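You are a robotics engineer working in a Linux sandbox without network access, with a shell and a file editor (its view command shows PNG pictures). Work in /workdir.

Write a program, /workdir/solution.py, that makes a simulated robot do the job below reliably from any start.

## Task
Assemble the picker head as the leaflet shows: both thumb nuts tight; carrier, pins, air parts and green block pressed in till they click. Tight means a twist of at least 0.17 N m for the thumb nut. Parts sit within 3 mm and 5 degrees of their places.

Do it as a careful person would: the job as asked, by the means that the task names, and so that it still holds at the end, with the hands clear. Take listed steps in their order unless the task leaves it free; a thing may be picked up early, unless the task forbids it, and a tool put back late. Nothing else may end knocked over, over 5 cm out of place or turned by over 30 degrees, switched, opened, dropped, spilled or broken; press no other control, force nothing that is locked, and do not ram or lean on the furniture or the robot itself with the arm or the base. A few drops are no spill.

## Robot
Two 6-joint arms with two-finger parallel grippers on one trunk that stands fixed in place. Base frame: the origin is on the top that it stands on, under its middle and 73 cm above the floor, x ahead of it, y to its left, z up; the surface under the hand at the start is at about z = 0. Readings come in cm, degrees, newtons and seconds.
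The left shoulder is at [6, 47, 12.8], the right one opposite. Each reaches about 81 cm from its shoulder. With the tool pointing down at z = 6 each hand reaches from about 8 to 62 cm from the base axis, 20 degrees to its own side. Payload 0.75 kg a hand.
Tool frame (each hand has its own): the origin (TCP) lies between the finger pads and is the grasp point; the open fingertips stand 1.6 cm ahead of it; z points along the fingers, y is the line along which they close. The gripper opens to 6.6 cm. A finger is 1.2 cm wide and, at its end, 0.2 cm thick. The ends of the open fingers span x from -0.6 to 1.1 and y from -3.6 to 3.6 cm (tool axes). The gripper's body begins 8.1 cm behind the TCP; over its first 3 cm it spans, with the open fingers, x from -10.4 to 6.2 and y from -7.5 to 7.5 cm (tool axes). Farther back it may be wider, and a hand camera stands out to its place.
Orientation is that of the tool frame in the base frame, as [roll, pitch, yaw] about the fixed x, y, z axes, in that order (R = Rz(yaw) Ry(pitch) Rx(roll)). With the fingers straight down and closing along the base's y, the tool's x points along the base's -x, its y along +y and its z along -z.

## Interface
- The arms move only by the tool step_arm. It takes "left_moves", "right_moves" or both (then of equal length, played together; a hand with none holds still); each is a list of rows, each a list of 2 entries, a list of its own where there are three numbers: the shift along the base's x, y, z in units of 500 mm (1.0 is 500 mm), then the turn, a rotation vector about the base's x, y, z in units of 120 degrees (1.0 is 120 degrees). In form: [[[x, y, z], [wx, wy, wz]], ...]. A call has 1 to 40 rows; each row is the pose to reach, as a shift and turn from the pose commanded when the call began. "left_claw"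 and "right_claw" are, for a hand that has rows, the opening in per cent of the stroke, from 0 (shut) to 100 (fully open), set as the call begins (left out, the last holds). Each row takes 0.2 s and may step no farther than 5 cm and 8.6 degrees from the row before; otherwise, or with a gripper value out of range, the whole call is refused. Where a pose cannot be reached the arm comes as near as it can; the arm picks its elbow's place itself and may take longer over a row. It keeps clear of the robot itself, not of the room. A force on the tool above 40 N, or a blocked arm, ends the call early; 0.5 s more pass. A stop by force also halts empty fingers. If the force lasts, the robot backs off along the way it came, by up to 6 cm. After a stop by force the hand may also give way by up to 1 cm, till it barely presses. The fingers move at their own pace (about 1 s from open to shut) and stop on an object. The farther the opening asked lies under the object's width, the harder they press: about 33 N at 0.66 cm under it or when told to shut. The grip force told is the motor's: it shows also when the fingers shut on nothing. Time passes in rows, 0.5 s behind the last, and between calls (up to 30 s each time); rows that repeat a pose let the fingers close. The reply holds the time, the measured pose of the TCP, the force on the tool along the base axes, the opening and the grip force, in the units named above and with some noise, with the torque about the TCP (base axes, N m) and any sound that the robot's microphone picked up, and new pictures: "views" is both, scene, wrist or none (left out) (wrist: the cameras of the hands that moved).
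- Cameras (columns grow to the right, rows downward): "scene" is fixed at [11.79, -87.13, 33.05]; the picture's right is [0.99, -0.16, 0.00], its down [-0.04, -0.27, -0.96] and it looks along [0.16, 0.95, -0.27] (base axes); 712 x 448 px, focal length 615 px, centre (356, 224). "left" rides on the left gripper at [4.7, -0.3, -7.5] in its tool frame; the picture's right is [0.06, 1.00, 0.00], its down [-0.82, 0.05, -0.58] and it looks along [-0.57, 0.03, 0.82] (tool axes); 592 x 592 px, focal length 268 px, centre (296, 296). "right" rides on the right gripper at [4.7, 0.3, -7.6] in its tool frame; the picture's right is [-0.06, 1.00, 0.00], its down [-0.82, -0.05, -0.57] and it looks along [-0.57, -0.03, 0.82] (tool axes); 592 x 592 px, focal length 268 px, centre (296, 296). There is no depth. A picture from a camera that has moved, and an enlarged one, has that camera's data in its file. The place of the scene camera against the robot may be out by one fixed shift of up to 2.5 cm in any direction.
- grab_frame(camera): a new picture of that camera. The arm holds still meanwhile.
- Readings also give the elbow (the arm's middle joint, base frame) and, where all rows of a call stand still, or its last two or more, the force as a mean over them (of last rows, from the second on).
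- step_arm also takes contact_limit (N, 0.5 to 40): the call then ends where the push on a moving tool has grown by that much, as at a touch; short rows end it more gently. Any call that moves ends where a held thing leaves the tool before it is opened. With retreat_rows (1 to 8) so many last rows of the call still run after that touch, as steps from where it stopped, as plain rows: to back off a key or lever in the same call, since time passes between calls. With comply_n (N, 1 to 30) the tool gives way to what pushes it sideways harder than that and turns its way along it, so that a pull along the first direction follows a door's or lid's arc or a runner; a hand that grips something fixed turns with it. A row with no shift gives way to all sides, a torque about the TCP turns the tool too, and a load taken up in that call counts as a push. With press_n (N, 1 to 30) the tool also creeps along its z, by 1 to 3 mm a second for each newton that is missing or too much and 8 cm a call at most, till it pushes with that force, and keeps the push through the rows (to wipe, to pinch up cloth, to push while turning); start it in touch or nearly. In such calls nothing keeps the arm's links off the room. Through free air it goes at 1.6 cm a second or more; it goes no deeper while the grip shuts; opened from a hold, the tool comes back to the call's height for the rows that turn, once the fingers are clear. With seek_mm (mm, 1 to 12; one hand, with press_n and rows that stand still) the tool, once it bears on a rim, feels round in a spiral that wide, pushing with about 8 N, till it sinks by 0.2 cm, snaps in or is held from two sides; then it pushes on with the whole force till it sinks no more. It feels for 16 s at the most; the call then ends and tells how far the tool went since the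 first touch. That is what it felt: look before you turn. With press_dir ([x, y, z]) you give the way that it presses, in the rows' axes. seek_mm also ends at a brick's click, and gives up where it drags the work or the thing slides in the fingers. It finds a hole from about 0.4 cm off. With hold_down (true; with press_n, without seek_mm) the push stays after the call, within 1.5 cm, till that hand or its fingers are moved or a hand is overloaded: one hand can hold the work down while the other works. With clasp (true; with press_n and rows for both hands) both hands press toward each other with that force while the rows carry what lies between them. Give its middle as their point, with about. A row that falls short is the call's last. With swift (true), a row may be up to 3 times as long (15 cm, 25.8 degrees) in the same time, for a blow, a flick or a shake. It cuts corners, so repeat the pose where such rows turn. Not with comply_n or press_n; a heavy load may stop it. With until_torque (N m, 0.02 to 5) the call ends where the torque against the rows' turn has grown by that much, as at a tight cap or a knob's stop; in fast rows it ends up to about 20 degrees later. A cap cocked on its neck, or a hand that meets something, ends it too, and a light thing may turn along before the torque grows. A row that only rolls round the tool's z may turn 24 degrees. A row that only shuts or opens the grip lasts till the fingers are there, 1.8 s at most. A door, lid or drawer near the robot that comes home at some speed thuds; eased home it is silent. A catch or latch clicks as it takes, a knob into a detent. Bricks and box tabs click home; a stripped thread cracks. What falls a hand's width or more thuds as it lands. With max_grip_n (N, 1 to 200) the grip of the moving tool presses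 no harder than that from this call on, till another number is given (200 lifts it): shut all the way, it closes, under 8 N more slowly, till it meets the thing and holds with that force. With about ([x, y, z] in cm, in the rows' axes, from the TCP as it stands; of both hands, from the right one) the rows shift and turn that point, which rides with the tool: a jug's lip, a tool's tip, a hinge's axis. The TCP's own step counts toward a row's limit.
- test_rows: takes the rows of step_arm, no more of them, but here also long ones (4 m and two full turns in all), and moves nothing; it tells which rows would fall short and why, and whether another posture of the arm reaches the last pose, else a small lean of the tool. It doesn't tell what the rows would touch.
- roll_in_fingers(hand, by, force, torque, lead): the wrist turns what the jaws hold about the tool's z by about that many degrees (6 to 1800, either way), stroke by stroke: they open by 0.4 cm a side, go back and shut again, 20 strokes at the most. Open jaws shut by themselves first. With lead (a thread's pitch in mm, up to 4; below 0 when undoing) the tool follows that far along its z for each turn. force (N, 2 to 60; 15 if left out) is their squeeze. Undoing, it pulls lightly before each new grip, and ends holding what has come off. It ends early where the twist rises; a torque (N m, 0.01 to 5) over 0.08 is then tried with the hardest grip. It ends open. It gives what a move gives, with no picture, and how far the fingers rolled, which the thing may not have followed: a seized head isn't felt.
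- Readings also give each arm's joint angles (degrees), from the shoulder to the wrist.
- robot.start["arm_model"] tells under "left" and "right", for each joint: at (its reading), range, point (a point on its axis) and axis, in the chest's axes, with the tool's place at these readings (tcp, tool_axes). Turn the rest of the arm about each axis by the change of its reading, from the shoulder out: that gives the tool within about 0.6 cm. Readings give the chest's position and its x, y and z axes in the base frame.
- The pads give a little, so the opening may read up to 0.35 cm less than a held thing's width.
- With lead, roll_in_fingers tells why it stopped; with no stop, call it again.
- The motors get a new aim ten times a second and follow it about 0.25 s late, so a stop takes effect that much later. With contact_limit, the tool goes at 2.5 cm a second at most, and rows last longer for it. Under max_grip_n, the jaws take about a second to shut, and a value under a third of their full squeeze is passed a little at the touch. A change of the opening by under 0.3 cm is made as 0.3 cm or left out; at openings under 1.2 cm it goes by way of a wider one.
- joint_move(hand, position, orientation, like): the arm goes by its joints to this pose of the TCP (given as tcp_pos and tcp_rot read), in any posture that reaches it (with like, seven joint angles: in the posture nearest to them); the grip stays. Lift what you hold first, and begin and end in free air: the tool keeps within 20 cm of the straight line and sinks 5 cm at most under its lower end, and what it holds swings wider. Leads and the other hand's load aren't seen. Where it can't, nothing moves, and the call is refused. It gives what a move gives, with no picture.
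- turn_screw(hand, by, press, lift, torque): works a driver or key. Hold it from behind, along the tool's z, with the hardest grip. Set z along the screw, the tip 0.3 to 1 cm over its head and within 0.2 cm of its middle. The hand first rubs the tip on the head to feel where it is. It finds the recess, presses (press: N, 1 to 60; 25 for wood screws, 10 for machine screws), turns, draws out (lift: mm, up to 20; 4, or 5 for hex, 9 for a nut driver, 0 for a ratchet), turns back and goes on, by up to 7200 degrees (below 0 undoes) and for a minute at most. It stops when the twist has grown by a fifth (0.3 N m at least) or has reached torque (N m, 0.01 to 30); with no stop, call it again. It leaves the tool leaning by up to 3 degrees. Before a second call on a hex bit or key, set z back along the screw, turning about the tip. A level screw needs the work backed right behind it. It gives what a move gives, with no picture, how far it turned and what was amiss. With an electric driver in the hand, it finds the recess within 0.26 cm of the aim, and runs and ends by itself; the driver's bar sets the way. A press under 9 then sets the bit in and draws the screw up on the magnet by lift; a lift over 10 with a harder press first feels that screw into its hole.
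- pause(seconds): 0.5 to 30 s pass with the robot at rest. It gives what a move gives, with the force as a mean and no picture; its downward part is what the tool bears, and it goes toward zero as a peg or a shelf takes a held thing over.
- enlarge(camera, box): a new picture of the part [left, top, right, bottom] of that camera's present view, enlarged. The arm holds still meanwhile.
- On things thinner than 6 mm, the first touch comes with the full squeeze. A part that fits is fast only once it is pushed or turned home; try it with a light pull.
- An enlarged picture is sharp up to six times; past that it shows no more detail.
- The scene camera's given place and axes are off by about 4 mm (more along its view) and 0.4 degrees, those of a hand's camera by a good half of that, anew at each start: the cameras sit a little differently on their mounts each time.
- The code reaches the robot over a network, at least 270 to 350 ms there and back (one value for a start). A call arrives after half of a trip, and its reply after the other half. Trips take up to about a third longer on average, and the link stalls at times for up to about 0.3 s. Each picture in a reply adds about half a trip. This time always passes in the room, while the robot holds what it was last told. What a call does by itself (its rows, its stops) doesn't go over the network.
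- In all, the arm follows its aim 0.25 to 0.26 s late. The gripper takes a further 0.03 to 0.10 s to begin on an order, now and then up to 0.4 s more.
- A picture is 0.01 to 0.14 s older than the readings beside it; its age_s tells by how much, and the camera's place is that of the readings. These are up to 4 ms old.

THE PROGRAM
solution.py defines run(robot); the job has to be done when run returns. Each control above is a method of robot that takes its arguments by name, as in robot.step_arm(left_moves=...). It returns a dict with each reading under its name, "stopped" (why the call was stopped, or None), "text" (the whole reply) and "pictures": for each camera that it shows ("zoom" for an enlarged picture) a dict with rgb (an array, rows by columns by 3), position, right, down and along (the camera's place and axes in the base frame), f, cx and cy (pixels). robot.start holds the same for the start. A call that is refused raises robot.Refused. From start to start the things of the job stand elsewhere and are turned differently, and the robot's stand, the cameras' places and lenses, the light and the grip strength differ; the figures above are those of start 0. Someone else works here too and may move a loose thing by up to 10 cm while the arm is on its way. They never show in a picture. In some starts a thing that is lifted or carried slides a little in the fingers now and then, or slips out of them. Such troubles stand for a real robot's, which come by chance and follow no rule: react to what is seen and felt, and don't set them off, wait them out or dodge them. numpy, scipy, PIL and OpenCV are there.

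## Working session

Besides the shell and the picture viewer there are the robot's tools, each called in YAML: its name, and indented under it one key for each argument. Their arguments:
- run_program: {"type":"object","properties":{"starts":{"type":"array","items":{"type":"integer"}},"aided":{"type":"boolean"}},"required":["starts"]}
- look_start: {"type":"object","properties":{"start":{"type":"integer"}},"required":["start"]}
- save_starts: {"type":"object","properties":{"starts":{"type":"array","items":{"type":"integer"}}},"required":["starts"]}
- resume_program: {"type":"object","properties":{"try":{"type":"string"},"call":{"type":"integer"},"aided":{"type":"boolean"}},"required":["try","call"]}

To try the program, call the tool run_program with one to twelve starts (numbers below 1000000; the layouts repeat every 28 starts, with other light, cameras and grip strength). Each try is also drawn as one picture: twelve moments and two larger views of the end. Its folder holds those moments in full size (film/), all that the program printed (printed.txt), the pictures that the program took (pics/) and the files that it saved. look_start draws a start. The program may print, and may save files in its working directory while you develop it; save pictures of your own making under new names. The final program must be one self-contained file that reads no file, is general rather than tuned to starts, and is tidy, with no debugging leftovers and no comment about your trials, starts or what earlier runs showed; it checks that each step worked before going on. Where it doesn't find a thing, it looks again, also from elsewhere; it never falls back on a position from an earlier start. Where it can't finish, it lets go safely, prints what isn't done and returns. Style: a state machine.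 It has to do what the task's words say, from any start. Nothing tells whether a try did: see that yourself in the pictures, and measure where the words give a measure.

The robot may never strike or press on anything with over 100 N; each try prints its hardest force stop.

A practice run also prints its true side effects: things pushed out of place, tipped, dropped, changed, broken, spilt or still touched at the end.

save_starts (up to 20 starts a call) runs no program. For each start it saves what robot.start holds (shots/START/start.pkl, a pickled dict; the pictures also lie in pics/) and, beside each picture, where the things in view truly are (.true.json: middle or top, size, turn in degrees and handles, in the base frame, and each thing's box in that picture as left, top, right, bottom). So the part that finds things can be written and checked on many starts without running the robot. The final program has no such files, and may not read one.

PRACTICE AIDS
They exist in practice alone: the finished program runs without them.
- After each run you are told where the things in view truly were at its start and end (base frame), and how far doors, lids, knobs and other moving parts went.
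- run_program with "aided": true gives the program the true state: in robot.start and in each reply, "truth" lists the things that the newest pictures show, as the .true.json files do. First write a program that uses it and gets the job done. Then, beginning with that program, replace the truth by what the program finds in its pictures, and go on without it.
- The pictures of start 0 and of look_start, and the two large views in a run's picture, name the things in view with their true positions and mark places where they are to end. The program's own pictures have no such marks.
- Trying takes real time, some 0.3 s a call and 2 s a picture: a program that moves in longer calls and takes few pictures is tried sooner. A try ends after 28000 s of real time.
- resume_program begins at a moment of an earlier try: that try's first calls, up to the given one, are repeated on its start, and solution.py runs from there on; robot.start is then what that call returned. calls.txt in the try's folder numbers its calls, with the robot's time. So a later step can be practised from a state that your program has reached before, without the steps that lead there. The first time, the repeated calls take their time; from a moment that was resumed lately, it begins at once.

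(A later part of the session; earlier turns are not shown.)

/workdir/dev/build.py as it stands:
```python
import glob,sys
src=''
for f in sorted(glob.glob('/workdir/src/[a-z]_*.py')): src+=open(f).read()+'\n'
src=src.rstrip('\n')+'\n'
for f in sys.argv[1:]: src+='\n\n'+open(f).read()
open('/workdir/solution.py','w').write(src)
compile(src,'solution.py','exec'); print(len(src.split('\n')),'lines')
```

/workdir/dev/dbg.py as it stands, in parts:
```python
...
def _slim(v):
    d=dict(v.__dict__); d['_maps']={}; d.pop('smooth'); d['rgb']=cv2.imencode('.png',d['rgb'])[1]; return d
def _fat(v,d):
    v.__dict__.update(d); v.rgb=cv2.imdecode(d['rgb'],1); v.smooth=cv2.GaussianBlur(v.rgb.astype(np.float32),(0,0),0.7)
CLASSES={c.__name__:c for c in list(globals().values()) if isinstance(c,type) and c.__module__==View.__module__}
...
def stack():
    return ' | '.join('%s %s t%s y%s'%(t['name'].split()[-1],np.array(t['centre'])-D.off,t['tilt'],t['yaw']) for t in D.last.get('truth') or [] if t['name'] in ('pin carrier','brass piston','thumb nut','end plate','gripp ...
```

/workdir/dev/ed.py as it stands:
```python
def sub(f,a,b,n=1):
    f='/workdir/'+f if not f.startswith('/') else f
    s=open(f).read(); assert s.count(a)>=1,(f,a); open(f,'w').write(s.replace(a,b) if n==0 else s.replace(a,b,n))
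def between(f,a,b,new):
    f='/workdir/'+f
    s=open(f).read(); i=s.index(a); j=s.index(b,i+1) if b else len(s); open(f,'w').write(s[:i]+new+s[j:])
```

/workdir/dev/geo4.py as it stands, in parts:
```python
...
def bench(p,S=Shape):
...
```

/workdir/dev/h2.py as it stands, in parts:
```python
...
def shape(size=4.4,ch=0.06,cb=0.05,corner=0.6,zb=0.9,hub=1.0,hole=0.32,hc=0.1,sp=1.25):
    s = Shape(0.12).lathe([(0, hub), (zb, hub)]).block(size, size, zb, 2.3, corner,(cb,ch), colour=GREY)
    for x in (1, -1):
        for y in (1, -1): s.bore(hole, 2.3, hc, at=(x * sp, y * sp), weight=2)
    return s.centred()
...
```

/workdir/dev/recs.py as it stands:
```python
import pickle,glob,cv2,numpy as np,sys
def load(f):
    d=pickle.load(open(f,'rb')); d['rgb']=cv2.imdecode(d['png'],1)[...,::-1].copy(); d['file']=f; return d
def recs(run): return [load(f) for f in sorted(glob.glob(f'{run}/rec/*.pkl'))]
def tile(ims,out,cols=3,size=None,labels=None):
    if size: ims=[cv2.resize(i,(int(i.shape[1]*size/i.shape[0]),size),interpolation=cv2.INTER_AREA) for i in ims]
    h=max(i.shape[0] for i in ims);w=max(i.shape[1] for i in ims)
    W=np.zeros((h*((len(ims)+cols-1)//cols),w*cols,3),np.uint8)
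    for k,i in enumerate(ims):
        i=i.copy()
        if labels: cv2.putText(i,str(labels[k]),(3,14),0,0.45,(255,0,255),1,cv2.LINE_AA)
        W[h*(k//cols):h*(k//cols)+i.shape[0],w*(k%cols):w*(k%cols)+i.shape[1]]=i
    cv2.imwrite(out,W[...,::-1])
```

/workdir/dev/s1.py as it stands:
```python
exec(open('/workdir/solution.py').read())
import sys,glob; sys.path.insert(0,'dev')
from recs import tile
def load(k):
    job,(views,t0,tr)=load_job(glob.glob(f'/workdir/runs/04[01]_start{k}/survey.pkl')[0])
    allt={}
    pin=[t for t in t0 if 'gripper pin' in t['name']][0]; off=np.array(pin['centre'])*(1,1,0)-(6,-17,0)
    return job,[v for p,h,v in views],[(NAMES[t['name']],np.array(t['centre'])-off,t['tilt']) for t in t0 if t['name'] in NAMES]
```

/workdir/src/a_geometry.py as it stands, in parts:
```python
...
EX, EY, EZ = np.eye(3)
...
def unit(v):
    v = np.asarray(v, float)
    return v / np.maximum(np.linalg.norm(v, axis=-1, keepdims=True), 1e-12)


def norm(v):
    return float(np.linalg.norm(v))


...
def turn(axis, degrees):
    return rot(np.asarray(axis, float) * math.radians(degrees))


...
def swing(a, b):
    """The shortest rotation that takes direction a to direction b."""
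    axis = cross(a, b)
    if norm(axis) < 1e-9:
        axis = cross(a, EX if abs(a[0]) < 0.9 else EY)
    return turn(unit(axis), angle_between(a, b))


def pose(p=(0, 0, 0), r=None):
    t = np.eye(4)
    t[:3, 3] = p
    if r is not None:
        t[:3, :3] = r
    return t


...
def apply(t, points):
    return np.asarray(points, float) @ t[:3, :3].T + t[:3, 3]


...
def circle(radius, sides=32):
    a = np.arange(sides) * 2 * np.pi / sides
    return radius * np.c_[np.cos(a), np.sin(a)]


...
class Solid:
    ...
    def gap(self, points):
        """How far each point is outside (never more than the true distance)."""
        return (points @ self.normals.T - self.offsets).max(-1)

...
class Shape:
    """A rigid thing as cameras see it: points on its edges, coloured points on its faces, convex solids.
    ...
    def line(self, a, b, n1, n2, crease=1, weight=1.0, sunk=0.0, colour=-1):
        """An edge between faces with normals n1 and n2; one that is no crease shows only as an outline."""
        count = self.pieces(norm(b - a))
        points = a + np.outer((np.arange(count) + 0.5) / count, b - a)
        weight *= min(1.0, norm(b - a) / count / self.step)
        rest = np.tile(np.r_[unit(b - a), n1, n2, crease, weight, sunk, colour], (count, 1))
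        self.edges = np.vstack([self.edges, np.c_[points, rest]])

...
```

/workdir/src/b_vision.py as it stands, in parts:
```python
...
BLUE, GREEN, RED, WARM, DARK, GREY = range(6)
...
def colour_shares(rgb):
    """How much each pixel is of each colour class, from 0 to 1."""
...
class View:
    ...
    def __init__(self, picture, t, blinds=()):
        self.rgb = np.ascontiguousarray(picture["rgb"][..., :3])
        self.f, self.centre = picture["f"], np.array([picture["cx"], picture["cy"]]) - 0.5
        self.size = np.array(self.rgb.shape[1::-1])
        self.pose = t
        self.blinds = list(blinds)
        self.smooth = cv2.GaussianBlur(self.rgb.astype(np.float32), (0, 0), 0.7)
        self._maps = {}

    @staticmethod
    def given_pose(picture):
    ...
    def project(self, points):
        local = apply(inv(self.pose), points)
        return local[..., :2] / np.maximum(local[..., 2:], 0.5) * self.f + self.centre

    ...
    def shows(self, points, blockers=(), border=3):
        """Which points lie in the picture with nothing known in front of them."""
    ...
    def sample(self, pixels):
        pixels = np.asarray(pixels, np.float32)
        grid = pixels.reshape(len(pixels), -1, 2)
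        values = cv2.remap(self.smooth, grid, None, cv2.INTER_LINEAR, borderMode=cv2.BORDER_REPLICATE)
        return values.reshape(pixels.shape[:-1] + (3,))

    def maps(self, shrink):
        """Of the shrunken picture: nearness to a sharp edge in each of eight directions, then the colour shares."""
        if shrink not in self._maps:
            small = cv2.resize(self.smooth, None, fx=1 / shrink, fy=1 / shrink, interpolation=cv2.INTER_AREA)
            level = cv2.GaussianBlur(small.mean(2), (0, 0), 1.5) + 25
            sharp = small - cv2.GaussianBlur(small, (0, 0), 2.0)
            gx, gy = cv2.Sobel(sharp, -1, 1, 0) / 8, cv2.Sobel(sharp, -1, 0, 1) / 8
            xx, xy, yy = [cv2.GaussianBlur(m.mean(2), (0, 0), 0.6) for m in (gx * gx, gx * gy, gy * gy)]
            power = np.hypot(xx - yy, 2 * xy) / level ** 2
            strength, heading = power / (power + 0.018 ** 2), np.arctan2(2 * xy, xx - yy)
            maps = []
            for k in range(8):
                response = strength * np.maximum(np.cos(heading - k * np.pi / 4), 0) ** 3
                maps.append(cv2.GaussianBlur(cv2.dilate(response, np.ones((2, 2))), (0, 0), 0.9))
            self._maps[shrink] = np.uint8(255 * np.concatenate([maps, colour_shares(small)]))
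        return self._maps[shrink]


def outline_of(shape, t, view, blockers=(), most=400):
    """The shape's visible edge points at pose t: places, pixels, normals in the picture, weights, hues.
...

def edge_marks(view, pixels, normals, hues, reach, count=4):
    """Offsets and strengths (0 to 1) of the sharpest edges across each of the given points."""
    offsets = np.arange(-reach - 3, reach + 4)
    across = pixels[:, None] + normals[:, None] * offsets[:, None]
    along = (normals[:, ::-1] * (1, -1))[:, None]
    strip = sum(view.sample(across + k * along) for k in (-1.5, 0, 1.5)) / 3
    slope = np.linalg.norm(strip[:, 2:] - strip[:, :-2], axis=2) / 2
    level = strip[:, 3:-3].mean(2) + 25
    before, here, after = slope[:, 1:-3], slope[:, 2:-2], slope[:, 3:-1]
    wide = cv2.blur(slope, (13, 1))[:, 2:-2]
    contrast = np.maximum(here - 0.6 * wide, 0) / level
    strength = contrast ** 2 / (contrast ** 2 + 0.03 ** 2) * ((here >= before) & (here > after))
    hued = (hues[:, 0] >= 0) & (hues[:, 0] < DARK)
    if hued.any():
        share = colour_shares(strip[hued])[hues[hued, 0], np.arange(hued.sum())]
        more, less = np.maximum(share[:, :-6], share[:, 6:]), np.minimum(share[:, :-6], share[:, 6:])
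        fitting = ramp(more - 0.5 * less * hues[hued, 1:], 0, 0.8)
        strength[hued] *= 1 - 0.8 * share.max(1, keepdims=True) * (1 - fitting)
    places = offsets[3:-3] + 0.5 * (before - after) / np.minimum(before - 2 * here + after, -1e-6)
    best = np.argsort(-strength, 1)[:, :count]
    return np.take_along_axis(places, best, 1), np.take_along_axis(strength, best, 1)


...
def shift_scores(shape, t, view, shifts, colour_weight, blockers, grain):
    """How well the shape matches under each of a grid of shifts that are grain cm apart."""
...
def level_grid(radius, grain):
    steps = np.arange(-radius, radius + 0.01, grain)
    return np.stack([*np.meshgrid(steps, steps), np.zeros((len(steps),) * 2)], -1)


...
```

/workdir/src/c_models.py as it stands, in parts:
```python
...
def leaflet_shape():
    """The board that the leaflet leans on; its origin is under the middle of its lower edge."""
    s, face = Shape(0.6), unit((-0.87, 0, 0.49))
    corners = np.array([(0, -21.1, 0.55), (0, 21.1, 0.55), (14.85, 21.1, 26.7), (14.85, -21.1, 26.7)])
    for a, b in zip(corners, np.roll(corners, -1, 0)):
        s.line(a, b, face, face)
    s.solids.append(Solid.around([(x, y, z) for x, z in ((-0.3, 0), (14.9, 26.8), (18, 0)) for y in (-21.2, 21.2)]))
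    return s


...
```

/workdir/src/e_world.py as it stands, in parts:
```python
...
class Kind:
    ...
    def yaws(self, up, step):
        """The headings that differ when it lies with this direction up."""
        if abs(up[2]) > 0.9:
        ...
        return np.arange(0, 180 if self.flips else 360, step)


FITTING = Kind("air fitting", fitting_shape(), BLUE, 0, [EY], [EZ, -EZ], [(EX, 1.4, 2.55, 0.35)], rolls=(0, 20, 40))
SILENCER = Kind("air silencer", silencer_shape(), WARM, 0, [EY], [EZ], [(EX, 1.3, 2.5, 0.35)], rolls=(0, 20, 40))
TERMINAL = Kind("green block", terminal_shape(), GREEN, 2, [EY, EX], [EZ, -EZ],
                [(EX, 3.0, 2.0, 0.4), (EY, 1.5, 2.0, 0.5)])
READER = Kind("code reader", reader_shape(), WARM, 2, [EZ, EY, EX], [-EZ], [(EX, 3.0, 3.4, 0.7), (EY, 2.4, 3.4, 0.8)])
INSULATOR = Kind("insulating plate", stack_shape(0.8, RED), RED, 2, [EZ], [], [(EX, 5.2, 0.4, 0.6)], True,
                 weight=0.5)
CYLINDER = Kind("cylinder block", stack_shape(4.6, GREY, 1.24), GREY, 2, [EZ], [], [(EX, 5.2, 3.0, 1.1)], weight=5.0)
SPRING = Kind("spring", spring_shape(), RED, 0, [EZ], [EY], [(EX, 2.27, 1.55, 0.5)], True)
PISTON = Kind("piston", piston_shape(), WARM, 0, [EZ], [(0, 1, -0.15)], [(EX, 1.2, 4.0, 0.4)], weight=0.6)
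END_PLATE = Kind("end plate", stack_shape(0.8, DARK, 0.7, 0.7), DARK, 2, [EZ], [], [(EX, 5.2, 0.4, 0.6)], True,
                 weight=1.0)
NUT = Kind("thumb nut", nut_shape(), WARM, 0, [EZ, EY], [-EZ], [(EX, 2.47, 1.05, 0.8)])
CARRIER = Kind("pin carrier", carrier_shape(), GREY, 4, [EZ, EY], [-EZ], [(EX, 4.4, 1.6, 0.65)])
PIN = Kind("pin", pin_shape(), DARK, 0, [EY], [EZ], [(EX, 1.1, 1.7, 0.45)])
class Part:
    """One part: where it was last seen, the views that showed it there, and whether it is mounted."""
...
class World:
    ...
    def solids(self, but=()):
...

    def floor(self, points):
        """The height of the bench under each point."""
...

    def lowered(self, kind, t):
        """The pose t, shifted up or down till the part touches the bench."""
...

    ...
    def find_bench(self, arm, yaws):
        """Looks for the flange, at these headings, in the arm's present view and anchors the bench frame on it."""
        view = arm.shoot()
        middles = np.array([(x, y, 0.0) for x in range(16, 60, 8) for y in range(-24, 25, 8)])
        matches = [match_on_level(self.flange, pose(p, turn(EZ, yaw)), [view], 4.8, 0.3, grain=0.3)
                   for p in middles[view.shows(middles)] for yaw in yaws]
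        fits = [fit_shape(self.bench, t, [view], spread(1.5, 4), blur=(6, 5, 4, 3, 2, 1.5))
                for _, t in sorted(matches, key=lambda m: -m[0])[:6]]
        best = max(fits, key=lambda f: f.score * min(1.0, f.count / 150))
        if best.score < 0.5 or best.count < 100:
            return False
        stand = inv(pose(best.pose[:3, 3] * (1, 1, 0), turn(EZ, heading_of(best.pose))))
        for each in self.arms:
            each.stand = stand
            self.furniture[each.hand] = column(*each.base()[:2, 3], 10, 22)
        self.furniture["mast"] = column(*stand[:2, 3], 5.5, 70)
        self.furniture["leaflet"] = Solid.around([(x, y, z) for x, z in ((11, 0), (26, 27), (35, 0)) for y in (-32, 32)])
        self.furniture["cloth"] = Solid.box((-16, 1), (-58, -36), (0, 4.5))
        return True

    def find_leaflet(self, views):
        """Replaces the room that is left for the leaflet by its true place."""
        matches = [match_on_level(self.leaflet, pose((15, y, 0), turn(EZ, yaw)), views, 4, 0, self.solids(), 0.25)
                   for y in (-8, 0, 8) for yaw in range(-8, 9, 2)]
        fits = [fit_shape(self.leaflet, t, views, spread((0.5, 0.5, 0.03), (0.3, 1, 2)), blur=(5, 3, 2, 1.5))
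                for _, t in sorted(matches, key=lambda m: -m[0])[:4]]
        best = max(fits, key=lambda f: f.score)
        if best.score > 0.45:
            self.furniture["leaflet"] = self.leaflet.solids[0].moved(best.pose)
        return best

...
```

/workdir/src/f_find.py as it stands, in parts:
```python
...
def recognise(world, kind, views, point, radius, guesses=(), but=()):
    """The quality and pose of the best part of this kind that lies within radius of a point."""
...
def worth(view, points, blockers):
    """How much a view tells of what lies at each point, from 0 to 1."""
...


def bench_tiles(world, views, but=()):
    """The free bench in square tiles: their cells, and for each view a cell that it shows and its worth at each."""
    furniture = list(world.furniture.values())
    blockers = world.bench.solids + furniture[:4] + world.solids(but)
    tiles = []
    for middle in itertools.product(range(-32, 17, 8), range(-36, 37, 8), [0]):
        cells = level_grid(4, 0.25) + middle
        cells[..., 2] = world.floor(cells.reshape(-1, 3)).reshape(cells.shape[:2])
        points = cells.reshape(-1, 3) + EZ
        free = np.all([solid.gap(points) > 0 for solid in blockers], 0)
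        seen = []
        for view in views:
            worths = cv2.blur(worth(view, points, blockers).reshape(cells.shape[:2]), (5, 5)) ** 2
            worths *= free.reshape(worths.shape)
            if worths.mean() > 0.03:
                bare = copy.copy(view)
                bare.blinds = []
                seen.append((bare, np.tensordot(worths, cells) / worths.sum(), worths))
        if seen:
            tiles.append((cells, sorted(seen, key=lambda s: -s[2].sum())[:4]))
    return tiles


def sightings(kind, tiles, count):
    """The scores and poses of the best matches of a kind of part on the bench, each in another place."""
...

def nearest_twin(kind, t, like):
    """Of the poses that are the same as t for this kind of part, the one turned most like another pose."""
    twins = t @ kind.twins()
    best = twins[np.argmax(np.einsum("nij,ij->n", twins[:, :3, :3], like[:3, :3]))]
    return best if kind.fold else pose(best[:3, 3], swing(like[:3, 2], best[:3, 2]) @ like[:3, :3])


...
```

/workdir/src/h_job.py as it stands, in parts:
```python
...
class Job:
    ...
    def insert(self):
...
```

View /workdir/pics/a.png

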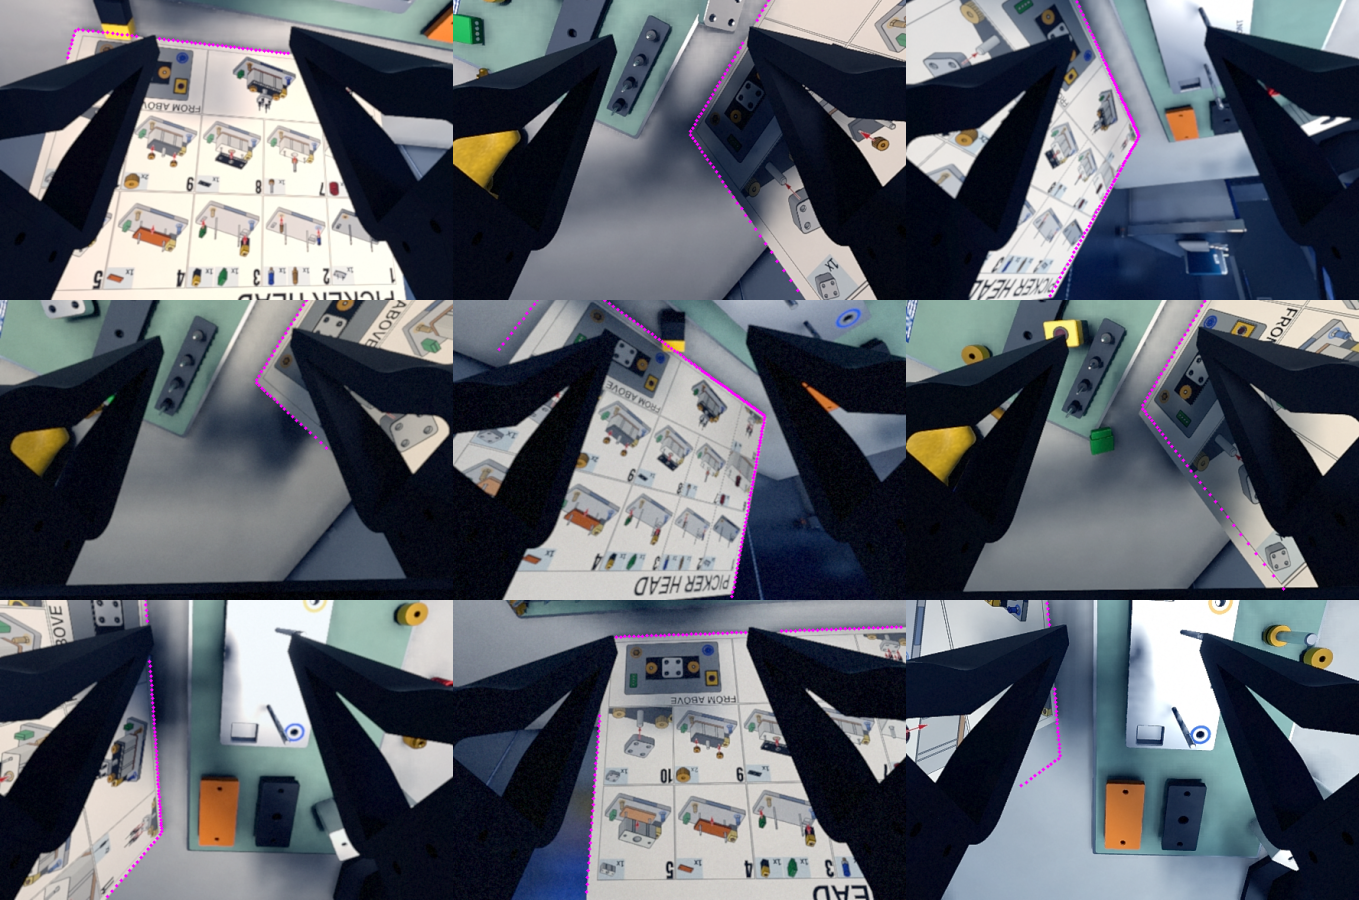

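```bash
cd /workdir; cat > dev/s2.py <<'E'
exec(open('/workdir/dev/s1.py').read())
ims=[]
def side(sg):
    s,face=Shape(0.6),unit((-0.87,0,0.49))
    s.line(np.array((0,0,.55)),np.array((14.85,0,26.7)),face,face); s.line(np.array((0,0,.55)),np.array((0,-sg*15,.55)),face,face); return s
for k in (0,4,7,8,14):
    job,views,tr=load(k); w=job.world
    f=w.find_leaflet(views)
    # rectified leaflet plane
    row=[]
    gy,gs=np.meshgrid(np.arange(32,-32,-0.16),np.arange(34,-6,-0.16))
    P=apply(f.pose,np.stack([gs*0.494,gy,0.55+gs*0.87],-1))
    sc=[v.shows(P[::8,::8].reshape(-1,3)).mean() for v in views]
    for i in np.argsort(sc)[::-1][:3]:
        v=views[i]; im=np.uint8(255*(v.sample(v.project(P))/255)**0.7); im[~v.shows(P.reshape(-1,3)).reshape(gs.shape)]=0
        cv2.rectangle(im,(int((32-21.1)/.16),int(4/.16)),(int((32+21.1)/.16),int(34/.16)),(255,0,255),1); ims.append(im)
tile(ims,'pics/a.png',3)
E
python dev/s2.py
```

```text
(no output)
```

View /workdir/pics/a.png

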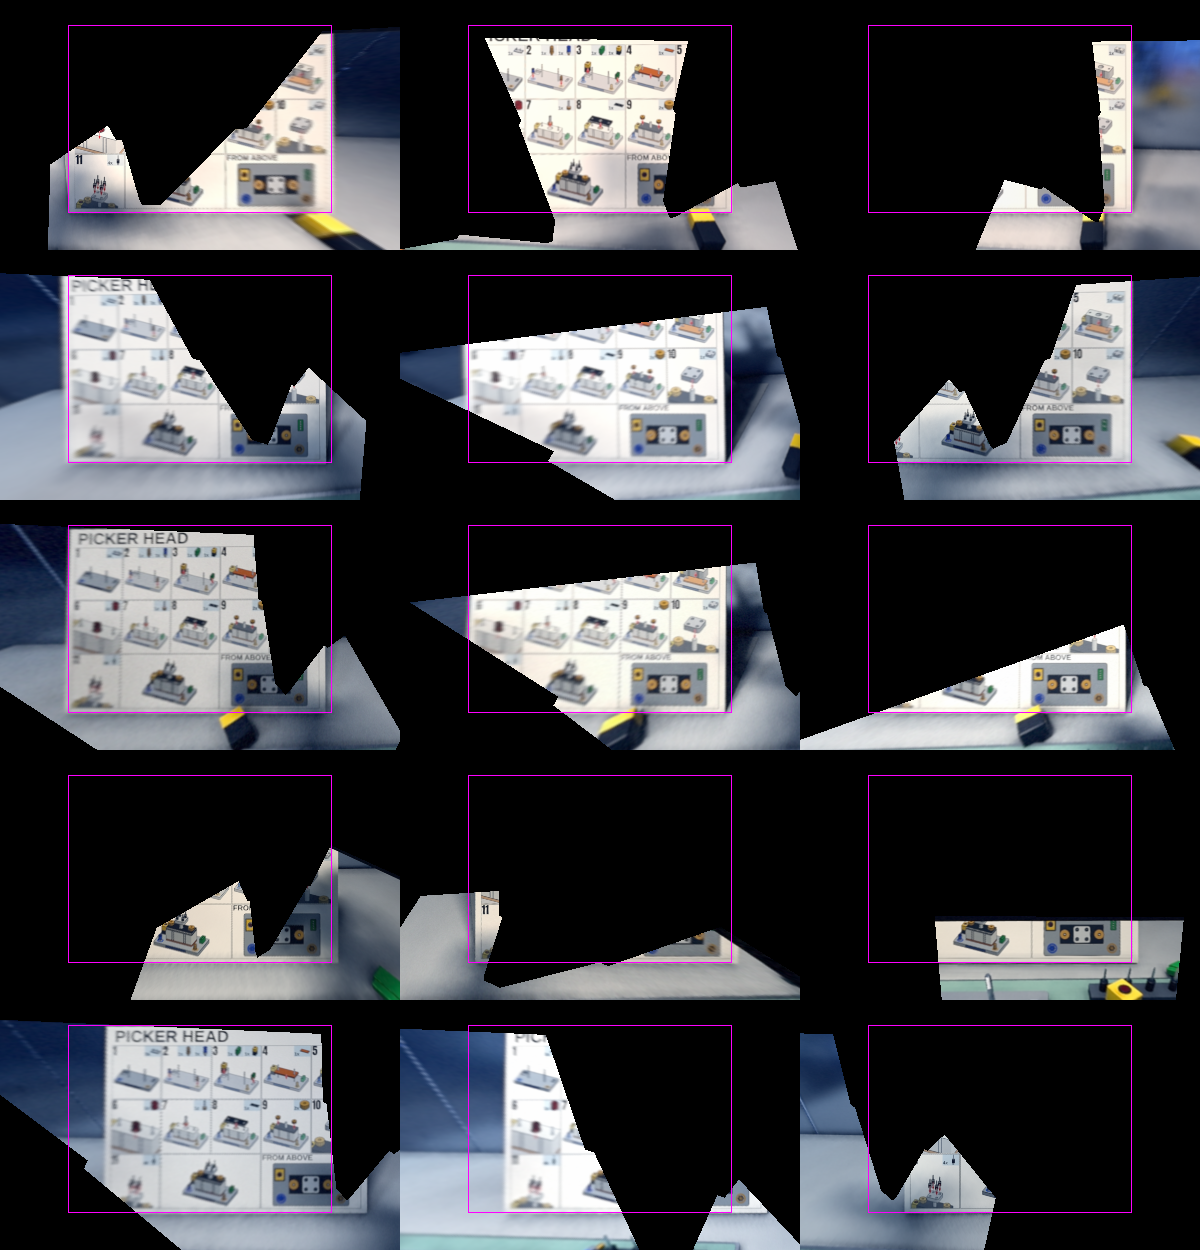

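```bash
cd /workdir; python - <<'E'
import sys; sys.path.insert(0,'dev')
from ed import *
sub('src/e_world.py','for y in (-8, 0, 8) for yaw','for y in (-16, -8, 0, 8, 16) for yaw')
sub('src/c_models.py','for y in (-21.2, 21.2)]','for y in (-22.3, 22.3)]')
sub('src/e_world.py','for y in (-32, 32)]','for y in (-38, 38)]')
sub('src/f_find.py','''    furniture = list(world.furniture.values())
    blockers = world.bench.solids + furniture[:4] + world.solids(but)
''','''    blockers = world.bench.solids + [s for name, s in world.furniture.items() if name != "cloth"] + world.solids(but)
''')
E
python dev/build.py dev/dbg.py; cat > dev/s3.py <<'E'
exec(open('/workdir/dev/s1.py').read())
KS=[SILENCER,FITTING,TERMINAL,READER,CYLINDER,SPRING,PISTON,NUT,CARRIER]
for k in map(int,sys.argv[1:]):
    job,views,tr=load(k); w=job.world; t=time.process_time()
    f=w.find_leaflet(views)
    for kind,c,_ in tr:
        if kind in (PIN,INSULATOR,END_PLATE): w.parts.append(Part(kind,pose(c)))
    tiles=bench_tiles(w,views); t1=time.process_time(); out=[]; res={}
    for kind in KS:
        s=sightings(kind,tiles,6); res[kind.name]=s
        o=''
        for sc,p in s[:4]:
            near=min(tr,key=lambda x:norm(x[1]-p[:3,3])); d=norm(near[1]-p[:3,3])
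            o+=' %s%02d'%('*' if near[0] is kind and d<1.5 else near[0].name[:2] if d<3 else '.',100*sc)
        out.append(kind.name.split()[-1][:4]+o)
    pickle.dump(res,open(f'/tmp/sight{k}.pkl','wb'))
    print(k,'leaf %.2f'%f.score,'cpu %.0f %.0f'%(t1-t,time.process_time()-t1),' | '.join(out))
E
(python dev/s3.py 0 3 4 5 7 > /tmp/o1 & python dev/s3.py 8 9 13 14 > /tmp/o2; wait); cat /tmp/o1 /tmp/o2
```

```text
2195 lines
0 leaf 0.92 cpu 3 56 sile *56 .53 th53 th52 | fitt *57 th43 pi43 ai41 | bloc *65 .44 .42 co42 | read *62 .50 .48 pi47 | bloc *67 .49 en48 .47 | spri *69 co47 gr47 th45 | pist .53 .52 .51 th51 | nut *73 *64 .58 .56 | carr *61 co59 .59 .59
3 leaf 0.93 cpu 3 57 sile th60 pi53 *52 .51 | fitt *50 .43 th43 th40 | bloc *60 .42 .39 .39 | read *64 .49 en48 .46 | bloc *61 .51 .50 .50 | spri *63 th48 th46 cy43 | pist *61 th55 .51 .51 | nut *74 pi61 *61 .54 | carr cy63 .62 .61 .60
4 leaf 0.72 cpu 2 56 sile th54 .54 .52 th50 | fitt *49 th46 sp41 .39 | bloc *55 .43 .41 .40 | read .52 *52 .52 .49 | bloc *71 .50 .48 en48 | spri *68 th49 th49 .42 | pist *60 pi53 .53 .52 | nut *67 *64 .56 pi56 | carr .61 *60 .59 ai57
5 leaf 0.95 cpu 2 58 sile th60 *56 .52 .50 | fitt *53 th41 pi40 ai39 | bloc *60 pi42 .41 sp40 | read *60 pi53 pi53 .49 | bloc *64 .50 .48 .48 | spri *65 th46 th46 gr45 | pist *67 th53 ai51 sp51 | nut *65 pi61 *58 .53 | carr pi63 .60 .60 .60
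7 leaf 0.75 cpu 2 57 sile *57 th53 .53 th52 | fitt *56 .40 th39 .39 | bloc *54 .43 .42 co40 | read *58 .49 .49 .48 | bloc *55 en51 .50 .48 | spri *64 th48 th46 pi43 | pist th55 .53 .52 *52 | nut *69 *64 .55 pi54 | carr .59 *57 cy56 .55
8 leaf 0.84 cpu 3 54 sile th55 .53 th52 pi52 | fitt *57 th41 sp39 .38 | bloc *52 .42 sp41 .40 | read *67 .49 th49 .47 | bloc *68 en53 .51 .49 | spri *72 th49 th46 gr43 | pist *57 .53 .52 pi51 | nut *66 *64 .54 pi53 | carr .60 .60 *57 .56
9 leaf 0.96 cpu 3 57 sile th53 .50 .50 .49 | fitt *51 ai47 sp40 ai39 | bloc *60 .44 .43 co39 | read *58 pi50 .49 .47 | bloc *63 .49 .49 .48 | spri *67 th46 th44 .43 | pist *55 .54 th54 .51 | nut *68 *59 pi56 co55 | carr .63 *62 .58 pi58
13 leaf 0.97 cpu 2 68 sile th58 .52 pi52 .51 | fitt *52 co40 pi40 th40 | bloc *58 .43 .41 .40 | read *61 .50 .49 .47 | bloc *61 .50 .49 .46 | spri *69 th49 th46 .43 | pist *66 th55 .52 .52 | nut *72 pi62 *55 .55 | carr .63 .57 .57 .56
14 leaf 0.84 cpu 3 62 sile th59 *52 .51 co51 | fitt *57 th42 .41 ai41 | bloc *63 .44 .44 co41 | read *69 .51 .48 .47 | bloc *62 .50 .49 .49 | spri *70 th47 gr45 .44 | pist .53 .52 th52 pi51 | nut *66 *59 .57 .55 | carr *67 .62 .61 pi60
```

```bash
cd /workdir; cat > dev/s4.py <<'E'
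exec(open('/workdir/dev/s1.py').read())
ims=[];lab=[]
for k,kind in ((0,PISTON),(14,PISTON),(7,PISTON),(4,SILENCER),(8,SILENCER),(9,SILENCER),(13,SILENCER),(3,CARRIER),(5,CARRIER),(13,CARRIER)):
    job,views,tr=load(k); w=job.world; c=[t[1] for t in tr if t[0] is kind][0]
    res=pickle.load(open(f'/tmp/sight{k}.pkl','rb'))
    print(k,kind.name,c,[tuple(p[:2,3].round().astype(int).tolist()) for s,p in res[kind.name][:4]])
    ws=[worth(v,c[None],w.bench.solids)[0] for v in views]
    for i in np.argsort(ws)[::-1][:3]:
        v=views[i]; u=v.project(c); im=cv2.getRectSubPix(v.rgb,(90,90),tuple(map(float,u)))
        ims.append(cv2.resize(np.uint8(255*(im/255)**0.7),None,fx=2,fy=2,interpolation=cv2.INTER_CUBIC)); lab.append('%d %.1f'%(k,ws[i]))
tile(ims,'pics/a.png',6,labels=lab)
E
python dev/s4.py
```

```text
0 piston [-24.4  17.5   2.7] [(10, 16), (16, -25), (-16, -26), (-22, 0)]
14 piston [-11.1  -4.6   3.5] [(-3, -8), (-12, -33), (-16, -2), (-18, -16)]
7 piston [-10.4   8.4   3.5] [(-14, -23), (3, -8), (-2, -26), (-10, 8)]
4 air silencer [-19.5 -17.3   0.7] [(2, -21), (5, 17), (5, 26), (-22, -2)]
8 air silencer [ -1.8 -33.1   0.7] [(-7, -26), (6, 16), (-15, -5), (-21, 18)]
9 air silencer [  9.8 -26.    1.4] [(-21, 9), (4, 26), (5, 17), (-8, -35)]
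13 air silencer [  7.2 -28.9   1.5] [(-25, 6), (6, 17), (-21, 14), (5, 26)]
3 pin carrier [ 11.1 -11.1   1.5] [(-20, 22), (0, 32), (2, -9), (6, -8)]
5 pin carrier [ -8.4 -19.7   2. ] [(7, -24), (6, -8), (10, -8), (2, -9)]
13 pin carrier [-13.3 -18.6   2. ] [(-6, 31), (1, -9), (-13, -30), (-2, -30)]
```

View /workdir/pics/a.png

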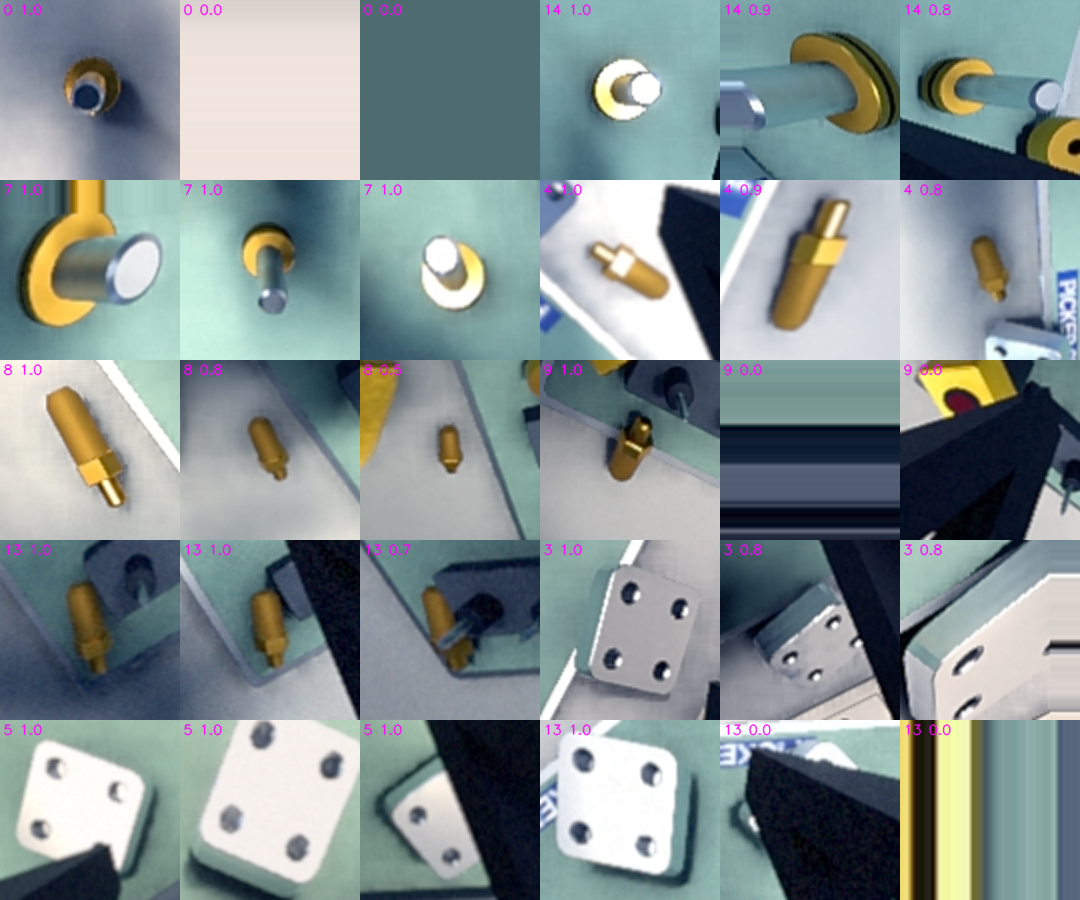

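```bash
cd /workdir; python - <<'E'
import sys; sys.path.insert(0,'dev')
from ed import *
between('src/f_find.py','def bench_tiles(','def nearest_twin(','''class Tile:
    """A square of the bench: its cells, and the views of it, each with a cell that it shows and its worth at each."""

    HALF, GRAIN = 3.0, 0.15

    def __init__(self, world, middle, views, blockers):
        self.cells = level_grid(self.HALF, self.GRAIN) + middle
        points, size = self.cells.reshape(-1, 3), self.cells.shape[:2]
        points[:, 2] = world.floor(points)
        free = np.all([solid.gap(points + height * EZ) > 0 for solid in blockers for height in (0.4, 1.0)], 0)
        self.seen = []
        for view in views:
            worths = cv2.blur(worth(view, points + 1.2 * EZ, blockers).reshape(size), (9, 9)) ** 2 * free.reshape(size)
            if worths.mean() > 0.03:
                bare = copy.copy(view)
                bare.blinds = []
                self.seen.append((bare, np.tensordot(worths, self.cells) / worths.sum(), worths))
        self.seen = sorted(self.seen, key=lambda s: -s[2].sum())[:3]

    def has_hue(self, kind):
        """Which cells have this kind's hue close by."""
        if kind.hue >= DARK:
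            return np.ones(self.cells.shape[:2])
        around = level_grid(self.HALF + 15 * self.GRAIN, self.GRAIN) + self.cells[20, 20] + EZ
        shares = [colour_shares(view.sample(view.project(around)))[kind.hue] for view, _, _ in self.seen]
        shares = [cv2.dilate(cv2.blur(share, (4, 4)), np.ones((1 + 2 * int(4 * kind.radius),) * 2)) for share in shares]
        return np.max([share[15:-15, 15:-15] * (s[2] > 0.1) for share, s in zip(shares, self.seen)], 0) > 0.5

    def matches(self, kind):
        """The best score and pose here of each way that a part may lie."""
        possible = self.has_hue(kind)
        for up in kind.ups if possible.any() else ():
            for yaw in kind.yaws(up, min(20, 60 / kind.radius)):
                axes = turn(EZ, yaw) @ swing(up, EZ)
                height = -EZ * (kind.corners @ axes[2]).min()
                scores = sum(worths * shift_scores(kind.shape, pose(anchor + height, axes), view, self.cells - anchor,
                                                   0.25, (), self.GRAIN) for view, anchor, worths in self.seen)
                scores = possible * (scores + 0.05) / (sum(worths for _, _, worths in self.seen) + 0.2)
                best = np.unravel_index(scores.argmax(), scores.shape)
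                yield float(scores[best]), pose(self.cells[best] + height, axes)


def bench_tiles(world, views, but=()):
    blockers = world.bench.solids + [s for name, s in world.furniture.items() if name != "cloth"] + world.solids(but)
    tiles = [Tile(world, (x, y, 0), views, blockers) for x in range(-33, 16, 6) for y in range(-39, 34, 6)]
    return [tile for tile in tiles if tile.seen]


def sightings(kind, tiles, count):
    """The scores and poses of the best matches of a kind of part on the bench, each in another place."""
    chosen = []
    for score, t in sorted((match for tile in tiles for match in tile.matches(kind)), key=lambda m: -m[0]):
        if len(chosen) < count and all(norm((t - other)[:2, 3]) > max(0.8 * kind.radius, 1.8) for _, other in chosen):
            chosen.append((score, t))
    return chosen


''')
sub('dev/s3.py',"s=sightings(kind,tiles,6);","t2=time.process_time(); s=sightings(kind,tiles,8);")
sub('dev/s3.py',"[:4]+o)","[:4]+'(%.0f)'%(time.process_time()-t2)+o)")
E
python dev/build.py dev/dbg.py; (python dev/s3.py 0 3 4 5 7 > /tmp/o1 & python dev/s3.py 8 9 13 14 > /tmp/o2; wait); cat /tmp/o1 /tmp/o2
```

```text
2211 lines
0 leaf 0.92 cpu 5 44 sile(4) *60 th52 .49 co48 | fitt(1) *56 pi48 .42 .36 | bloc(1) *63 gr28 .26 .22 | read(10) *62 .44 co42 .41 | bloc(9) *72 .47 .46 .45 | spri(0) *77 sp24 | pist(3) *61 .54 th50 ai49 | nut(2) *69 *66 pi58 .56 | carr(13) .66 .61 ai60 *60
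3 leaf 0.93 cpu 5 44 sile(4) th58 pi56 *51 th47 | fitt(1) *53 .38 gr38 .37 | bloc(1) *66 .33 gr28 gr17 | read(10) *69 .44 .44 .41 | bloc(8) *73 .51 .50 .46 | spri(0) *71 co37 | pist(3) *63 th59 .49 ai49 | nut(2) *78 *66 pi60 .50 | carr(13) cy60 .60 .59 .59
4 leaf 0.72 cpu 5 44 sile(3) *53 th50 th48 .46 | fitt(1) *57 .41 .41 .40 | bloc(1) *70 gr27 .21 gr19 | read(11) *50 pi44 .42 .42 | bloc(8) *71 .50 .47 ai45 | spri(0) *78 sp12 sp10 sp10 | pist(3) *64 ai53 th51 th51 | nut(2) *72 *69 pi57 .54 | carr(14) .62 *59 .58 .58
5 leaf 0.95 cpu 5 49 sile(4) th60 *53 co47 pi46 | fitt(1) *56 .39 .36 .36 | bloc(1) *61 .44 ai38 .33 | read(12) *74 .42 .39 .39 | bloc(9) *68 .50 .47 sp44 | spri(0) *67 co41 .21 | pist(3) *63 th52 th48 th47 | nut(3) *66 *64 pi60 co50 | carr(15) *65 sp62 pi61 .60
7 leaf 0.75 cpu 5 48 sile(4) *59 th52 th51 co49 | fitt(2) *57 .41 .40 .35 | bloc(2) *55 gr29 .24 .22 | read(10) *58 .44 co44 .44 | bloc(11) *59 .50 .45 .45 | spri(0) *76 | pist(3) th57 *54 .49 .49 | nut(2) *71 *66 pi59 .55 | carr(13) *61 .56 .55 .53
8 leaf 0.84 cpu 5 46 sile(4) *55 th53 th50 pi49 | fitt(1) *57 .38 .33 .30 | bloc(1) *52 | read(12) *60 th48 pi47 pi43 | bloc(8) *70 .50 .48 .45 | spri(0) *68 pi32 co31 .14 | pist(3) *64 th58 th51 .48 | nut(2) *71 *68 pi57 ai53 | carr(13) .60 .60 .59 .58
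9 leaf 0.96 cpu 5 48 sile(5) th53 co48 *47 th46 | fitt(2) *52 .39 .38 pi37 | bloc(1) *68 .33 gr30 | read(11) *64 .50 pi47 ai43 | bloc(9) *67 .52 .46 .46 | spri(1) *72 co43 .32 sp16 | pist(4) *61 th56 th50 .50 | nut(2) *70 *64 pi63 .54 | carr(14) *67 pi63 .61 .59
13 leaf 0.97 cpu 4 50 sile(4) pi55 th54 *51 .47 | fitt(2) *55 .41 .40 .37 | bloc(1) *62 .25 .23 gr21 | read(11) *69 .47 ai44 .44 | bloc(9) *63 .45 .45 .43 | spri(0) *76 co43 .23 .16 | pist(4) *65 .51 th49 .49 | nut(3) *73 pi63 *57 .51 | carr(15) .61 .61 .58 *57
14 leaf 0.84 cpu 6 50 sile(5) *58 th57 co51 ai44 | fitt(2) *59 .41 .38 th38 | bloc(1) *67 gr32 gr30 | read(11) *70 .57 pi46 .40 | bloc(10) *67 .51 .48 .46 | spri(1) *77 co40 .30 .10 | pist(4) th53 th51 .50 *50 | nut(2) *71 *62 .56 .56 | carr(14) pi65 *64 .60 .60
```

```bash
cd /workdir; python - <<'E'
import sys; sys.path.insert(0,'dev')
from ed import *
sub('src/f_find.py','''                bare = copy.copy(view)
                bare.blinds = []
                self.seen.append((bare, np''','''                bare = copy.copy(view)
                bare.blinds = []
                self.seen.append((bare, np''')
sub('src/f_find.py','''    tiles = [Tile(''','''    known = [(world.bench, np.eye(4))] + [(part.kind.shape, part.pose) for part in world.parts if part not in but]
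    views = [without_edges(view, known) for view in views]
    tiles = [Tile(''')
sub('src/b_vision.py','''        self._maps = {}

''','''        self.known = np.zeros(self.rgb.shape[:2], np.uint8)
        self._maps = {}

''')
sub('src/b_vision.py','''            maps = []
''','''            strength *= 1 - 0.8 * cv2.resize(self.known, strength.shape[::-1], interpolation=cv2.INTER_AREA) / 255
            maps = []
''')
sub('src/b_vision.py','''def edge_marks(''','''def without_edges(view, things):
    """A copy of the view in which the edges of these shapes, at their poses, count for little."""
    view = copy.copy(view)
    view.known, view._maps = view.known.copy(), {}
    for shape, t in things:
        points, pixels, normals, _, _ = outline_of(shape, t, view, most=5000)
        lengths = 0.6 * shape.step * view.f / np.linalg.norm(points - view.pose[:3, 3], axis=1)
        along = normals[:, ::-1] * (1, -1) * lengths[:, None]
        cv2.polylines(view.known, np.int32(np.rint(np.stack([pixels - along, pixels + along], 1))), False, 255, 4)
    return view


def edge_marks(''')
sub('dev/dbg.py',"d.pop('smooth');","d.pop('smooth'); d.pop('known',0);")
sub('dev/dbg.py',"v.smooth=cv2","v.known=np.zeros(v.rgb.shape[:2],np.uint8); v.smooth=cv2")
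E
python dev/build.py dev/dbg.py; cat > dev/s5.py <<'E'
exec(open('/workdir/dev/s1.py').read())
KS=[CARRIER,PISTON,SILENCER,NUT,READER]
for k in map(int,sys.argv[1:]):
    job,views,tr=load(k); w=job.world; t=time.process_time()
    f=w.find_leaflet(views)
    for kind,c,_ in tr:
        if kind in (PIN,INSULATOR,END_PLATE): w.parts.append(Part(kind,pose(c)))
    tiles=bench_tiles(w,views); t1=time.process_time(); out=[]; res={}
    for kind in KS:
        s=sightings(kind,tiles,5)
        o=''
        for sc,p in s:
            near=min(tr,key=lambda x:norm(x[1]-p[:3,3])); d=norm(near[1]-p[:3,3])
            vs=sorted(views,key=lambda v:-worth(v,p[None,:3,3],w.bench.solids)[0])[:3]
            vs=[v for v in vs if worth(v,p[None,:3,3],w.bench.solids)[0]>0.3] or vs[:1]
            q,t=recognise(w,kind,vs,p[:3,3],1.0,[p])
            o+=' %s%02d/%02d'%('*' if near[0] is kind and d<1.5 else near[0].name[:2] if d<3 else '.',100*sc,100*q)
        out.append(kind.name.split()[-1][:4]+o)
    print(k,'cpu %.0f'%(time.process_time()-t1),' | '.join(out))
E
(python dev/s5.py 0 3 4 5 7 > /tmp/o1 & python dev/s5.py 8 9 13 14 > /tmp/o2; wait); cat /tmp/o1 /tmp/o2
```

```text
2227 lines
0 cpu 50 carr .58/51 .57/31 *56/83 .56/54 cy53/57 | pist *61/86 th49/60 ai49/37 .48/54 th48/64 | sile *60/71 th52/48 .49/41 co48/48 pi44/47 | nut *69/80 *66/88 pi58/70 ai52/42 .50/38 | read *59/82 co42/62 .41/47 .40/21 .39/35
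3 cpu 52 carr cy60/66 .59/66 .55/63 .54/33 .53/64 | pist *63/90 th59/49 .48/66 ai47/54 th46/43 | sile th58/50 pi56/54 th47/40 *47/77 co46/40 | nut *78/89 *66/81 pi60/67 ai48/51 .48/36 | read *67/87 .44/44 .41/45 .37/26 .36/50
4 cpu 54 carr .62/53 *56/82 .55/72 .55/65 .52/58 | pist *59/71 th51/51 ai51/56 th50/54 th44/55 | sile *53/76 th50/45 th48/46 .46/40 .45/39 | nut *72/78 *69/84 .54/38 pi53/63 co50/71 | read *50/74 .42/35 .42/58 .39/37 .38/28
5 cpu 63 carr *65/79 .60/55 sp56/73 cy55/58 .55/30 | pist *63/80 th50/57 th47/56 ai44/50 th44/50 | sile th60/47 *50/75 co47/32 pi46/39 .45/44 | nut *64/78 *62/82 pi60/70 co50/35 .50/47 | read *74/88 .42/66 .39/32 .39/29 .34/23
7 cpu 61 carr *56/80 .55/53 .54/63 .53/59 .51/64 | pist th57/55 *54/69 th48/49 th47/56 th47/50 | sile *59/79 th51/41 th51/55 co49/40 pi47/40 | nut *71/84 *66/78 pi59/61 .55/39 .51/44 | read *57/80 .44/51 co44/53 .44/22 .42/49
8 cpu 53 carr .56/56 pi56/56 .55/61 .55/60 .53/70 | pist *64/83 th57/61 .47/68 th46/56 pi46/82 | sile *55/79 th53/52 pi49/52 th49/48 co46/33 | nut *70/89 *61/75 pi57/68 ai53/56 co50/37 | read *55/85 pi43/38 .43/50 th42/56 .41/37
9 cpu 56 carr *67/70 .59/63 .58/63 .57/89 .56/71 | pist *61/65 th55/57 th50/49 .43/43 pi41/51 | sile th53/55 co48/37 .46/39 pi45/36 .45/39 | nut *70/76 pi63/63 *61/75 .53/32 co50/40 | read *56/89 .50/37 pi39/58 ai37/52 .36/34
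13 cpu 57 carr *55/74 .54/54 .50/71 .49/64 .49/57 | pist *65/87 th49/58 .48/66 .46/55 co43/66 | sile pi55/51 th54/50 .47/44 .45/46 *45/78 | nut *73/89 pi63/72 .51/26 .51/48 *51/74 | read *61/84 .44/19 .41/39 .40/36 .38/32
14 cpu 57 carr *59/83 cy58/55 .57/63 .56/69 .56/75 | pist *50/61 .45/51 th45/55 .44/56 ai44/45 | sile *58/71 co50/33 th47/42 ai44/54 .43/47 | nut *61/80 .56/55 *54/81 pi53/58 co52/45 | read *68/85 .57/66 co38/28 pi36/39 pi34/28
```

```bash
cd /workdir; cat > dev/s6.py <<'E'
exec(open('/workdir/dev/s1.py').read())
ims=[];lab=[]
for k in map(int,sys.argv[1:]):
    job,views,tr=load(k); w=job.world; f=w.find_leaflet(views); kind=CARRIER
    for kd,c,_ in tr:
        if kd in (PIN,INSULATOR,END_PLATE): w.parts.append(Part(kd,pose(c)))
    tiles=bench_tiles(w,views); c=[t[1] for t in tr if t[0] is kind][0]
    for sc,p in sightings(kind,tiles,5)+[(0,w.lowered(kind,pose(c)))]:
        vs=sorted(views,key=lambda v:-worth(v,p[None,:3,3],w.bench.solids)[0])[:3]
        vs=[v for v in vs if worth(v,p[None,:3,3],w.bench.solids)[0]>0.3] or vs[:1]
        q,t=recognise(w,kind,vs,p[:3,3],1.0,[p]); v=vs[0]; u=v.project(t[:3,3])
        im=cv2.getRectSubPix(v.rgb,(100,100),tuple(map(float,u))); im=cv2.resize(np.uint8(255*(im/255)**0.7),None,fx=2,fy=2,interpolation=cv2.INTER_CUBIC)
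        for a in (outline_of(kind.shape,t,v,w.bench.solids,120)[1]-u)*2+99.5: cv2.circle(im,tuple(map(int,a)),0,(255,0,255),1)
        ims.append(im); lab.append('%d %.2f %.2f n%d'%(k,sc,q,len(vs)))
tile(ims,'pics/a.png',6,labels=lab)
E
python dev/s6.py 3 8 9 14
```

```text
(no output)
```

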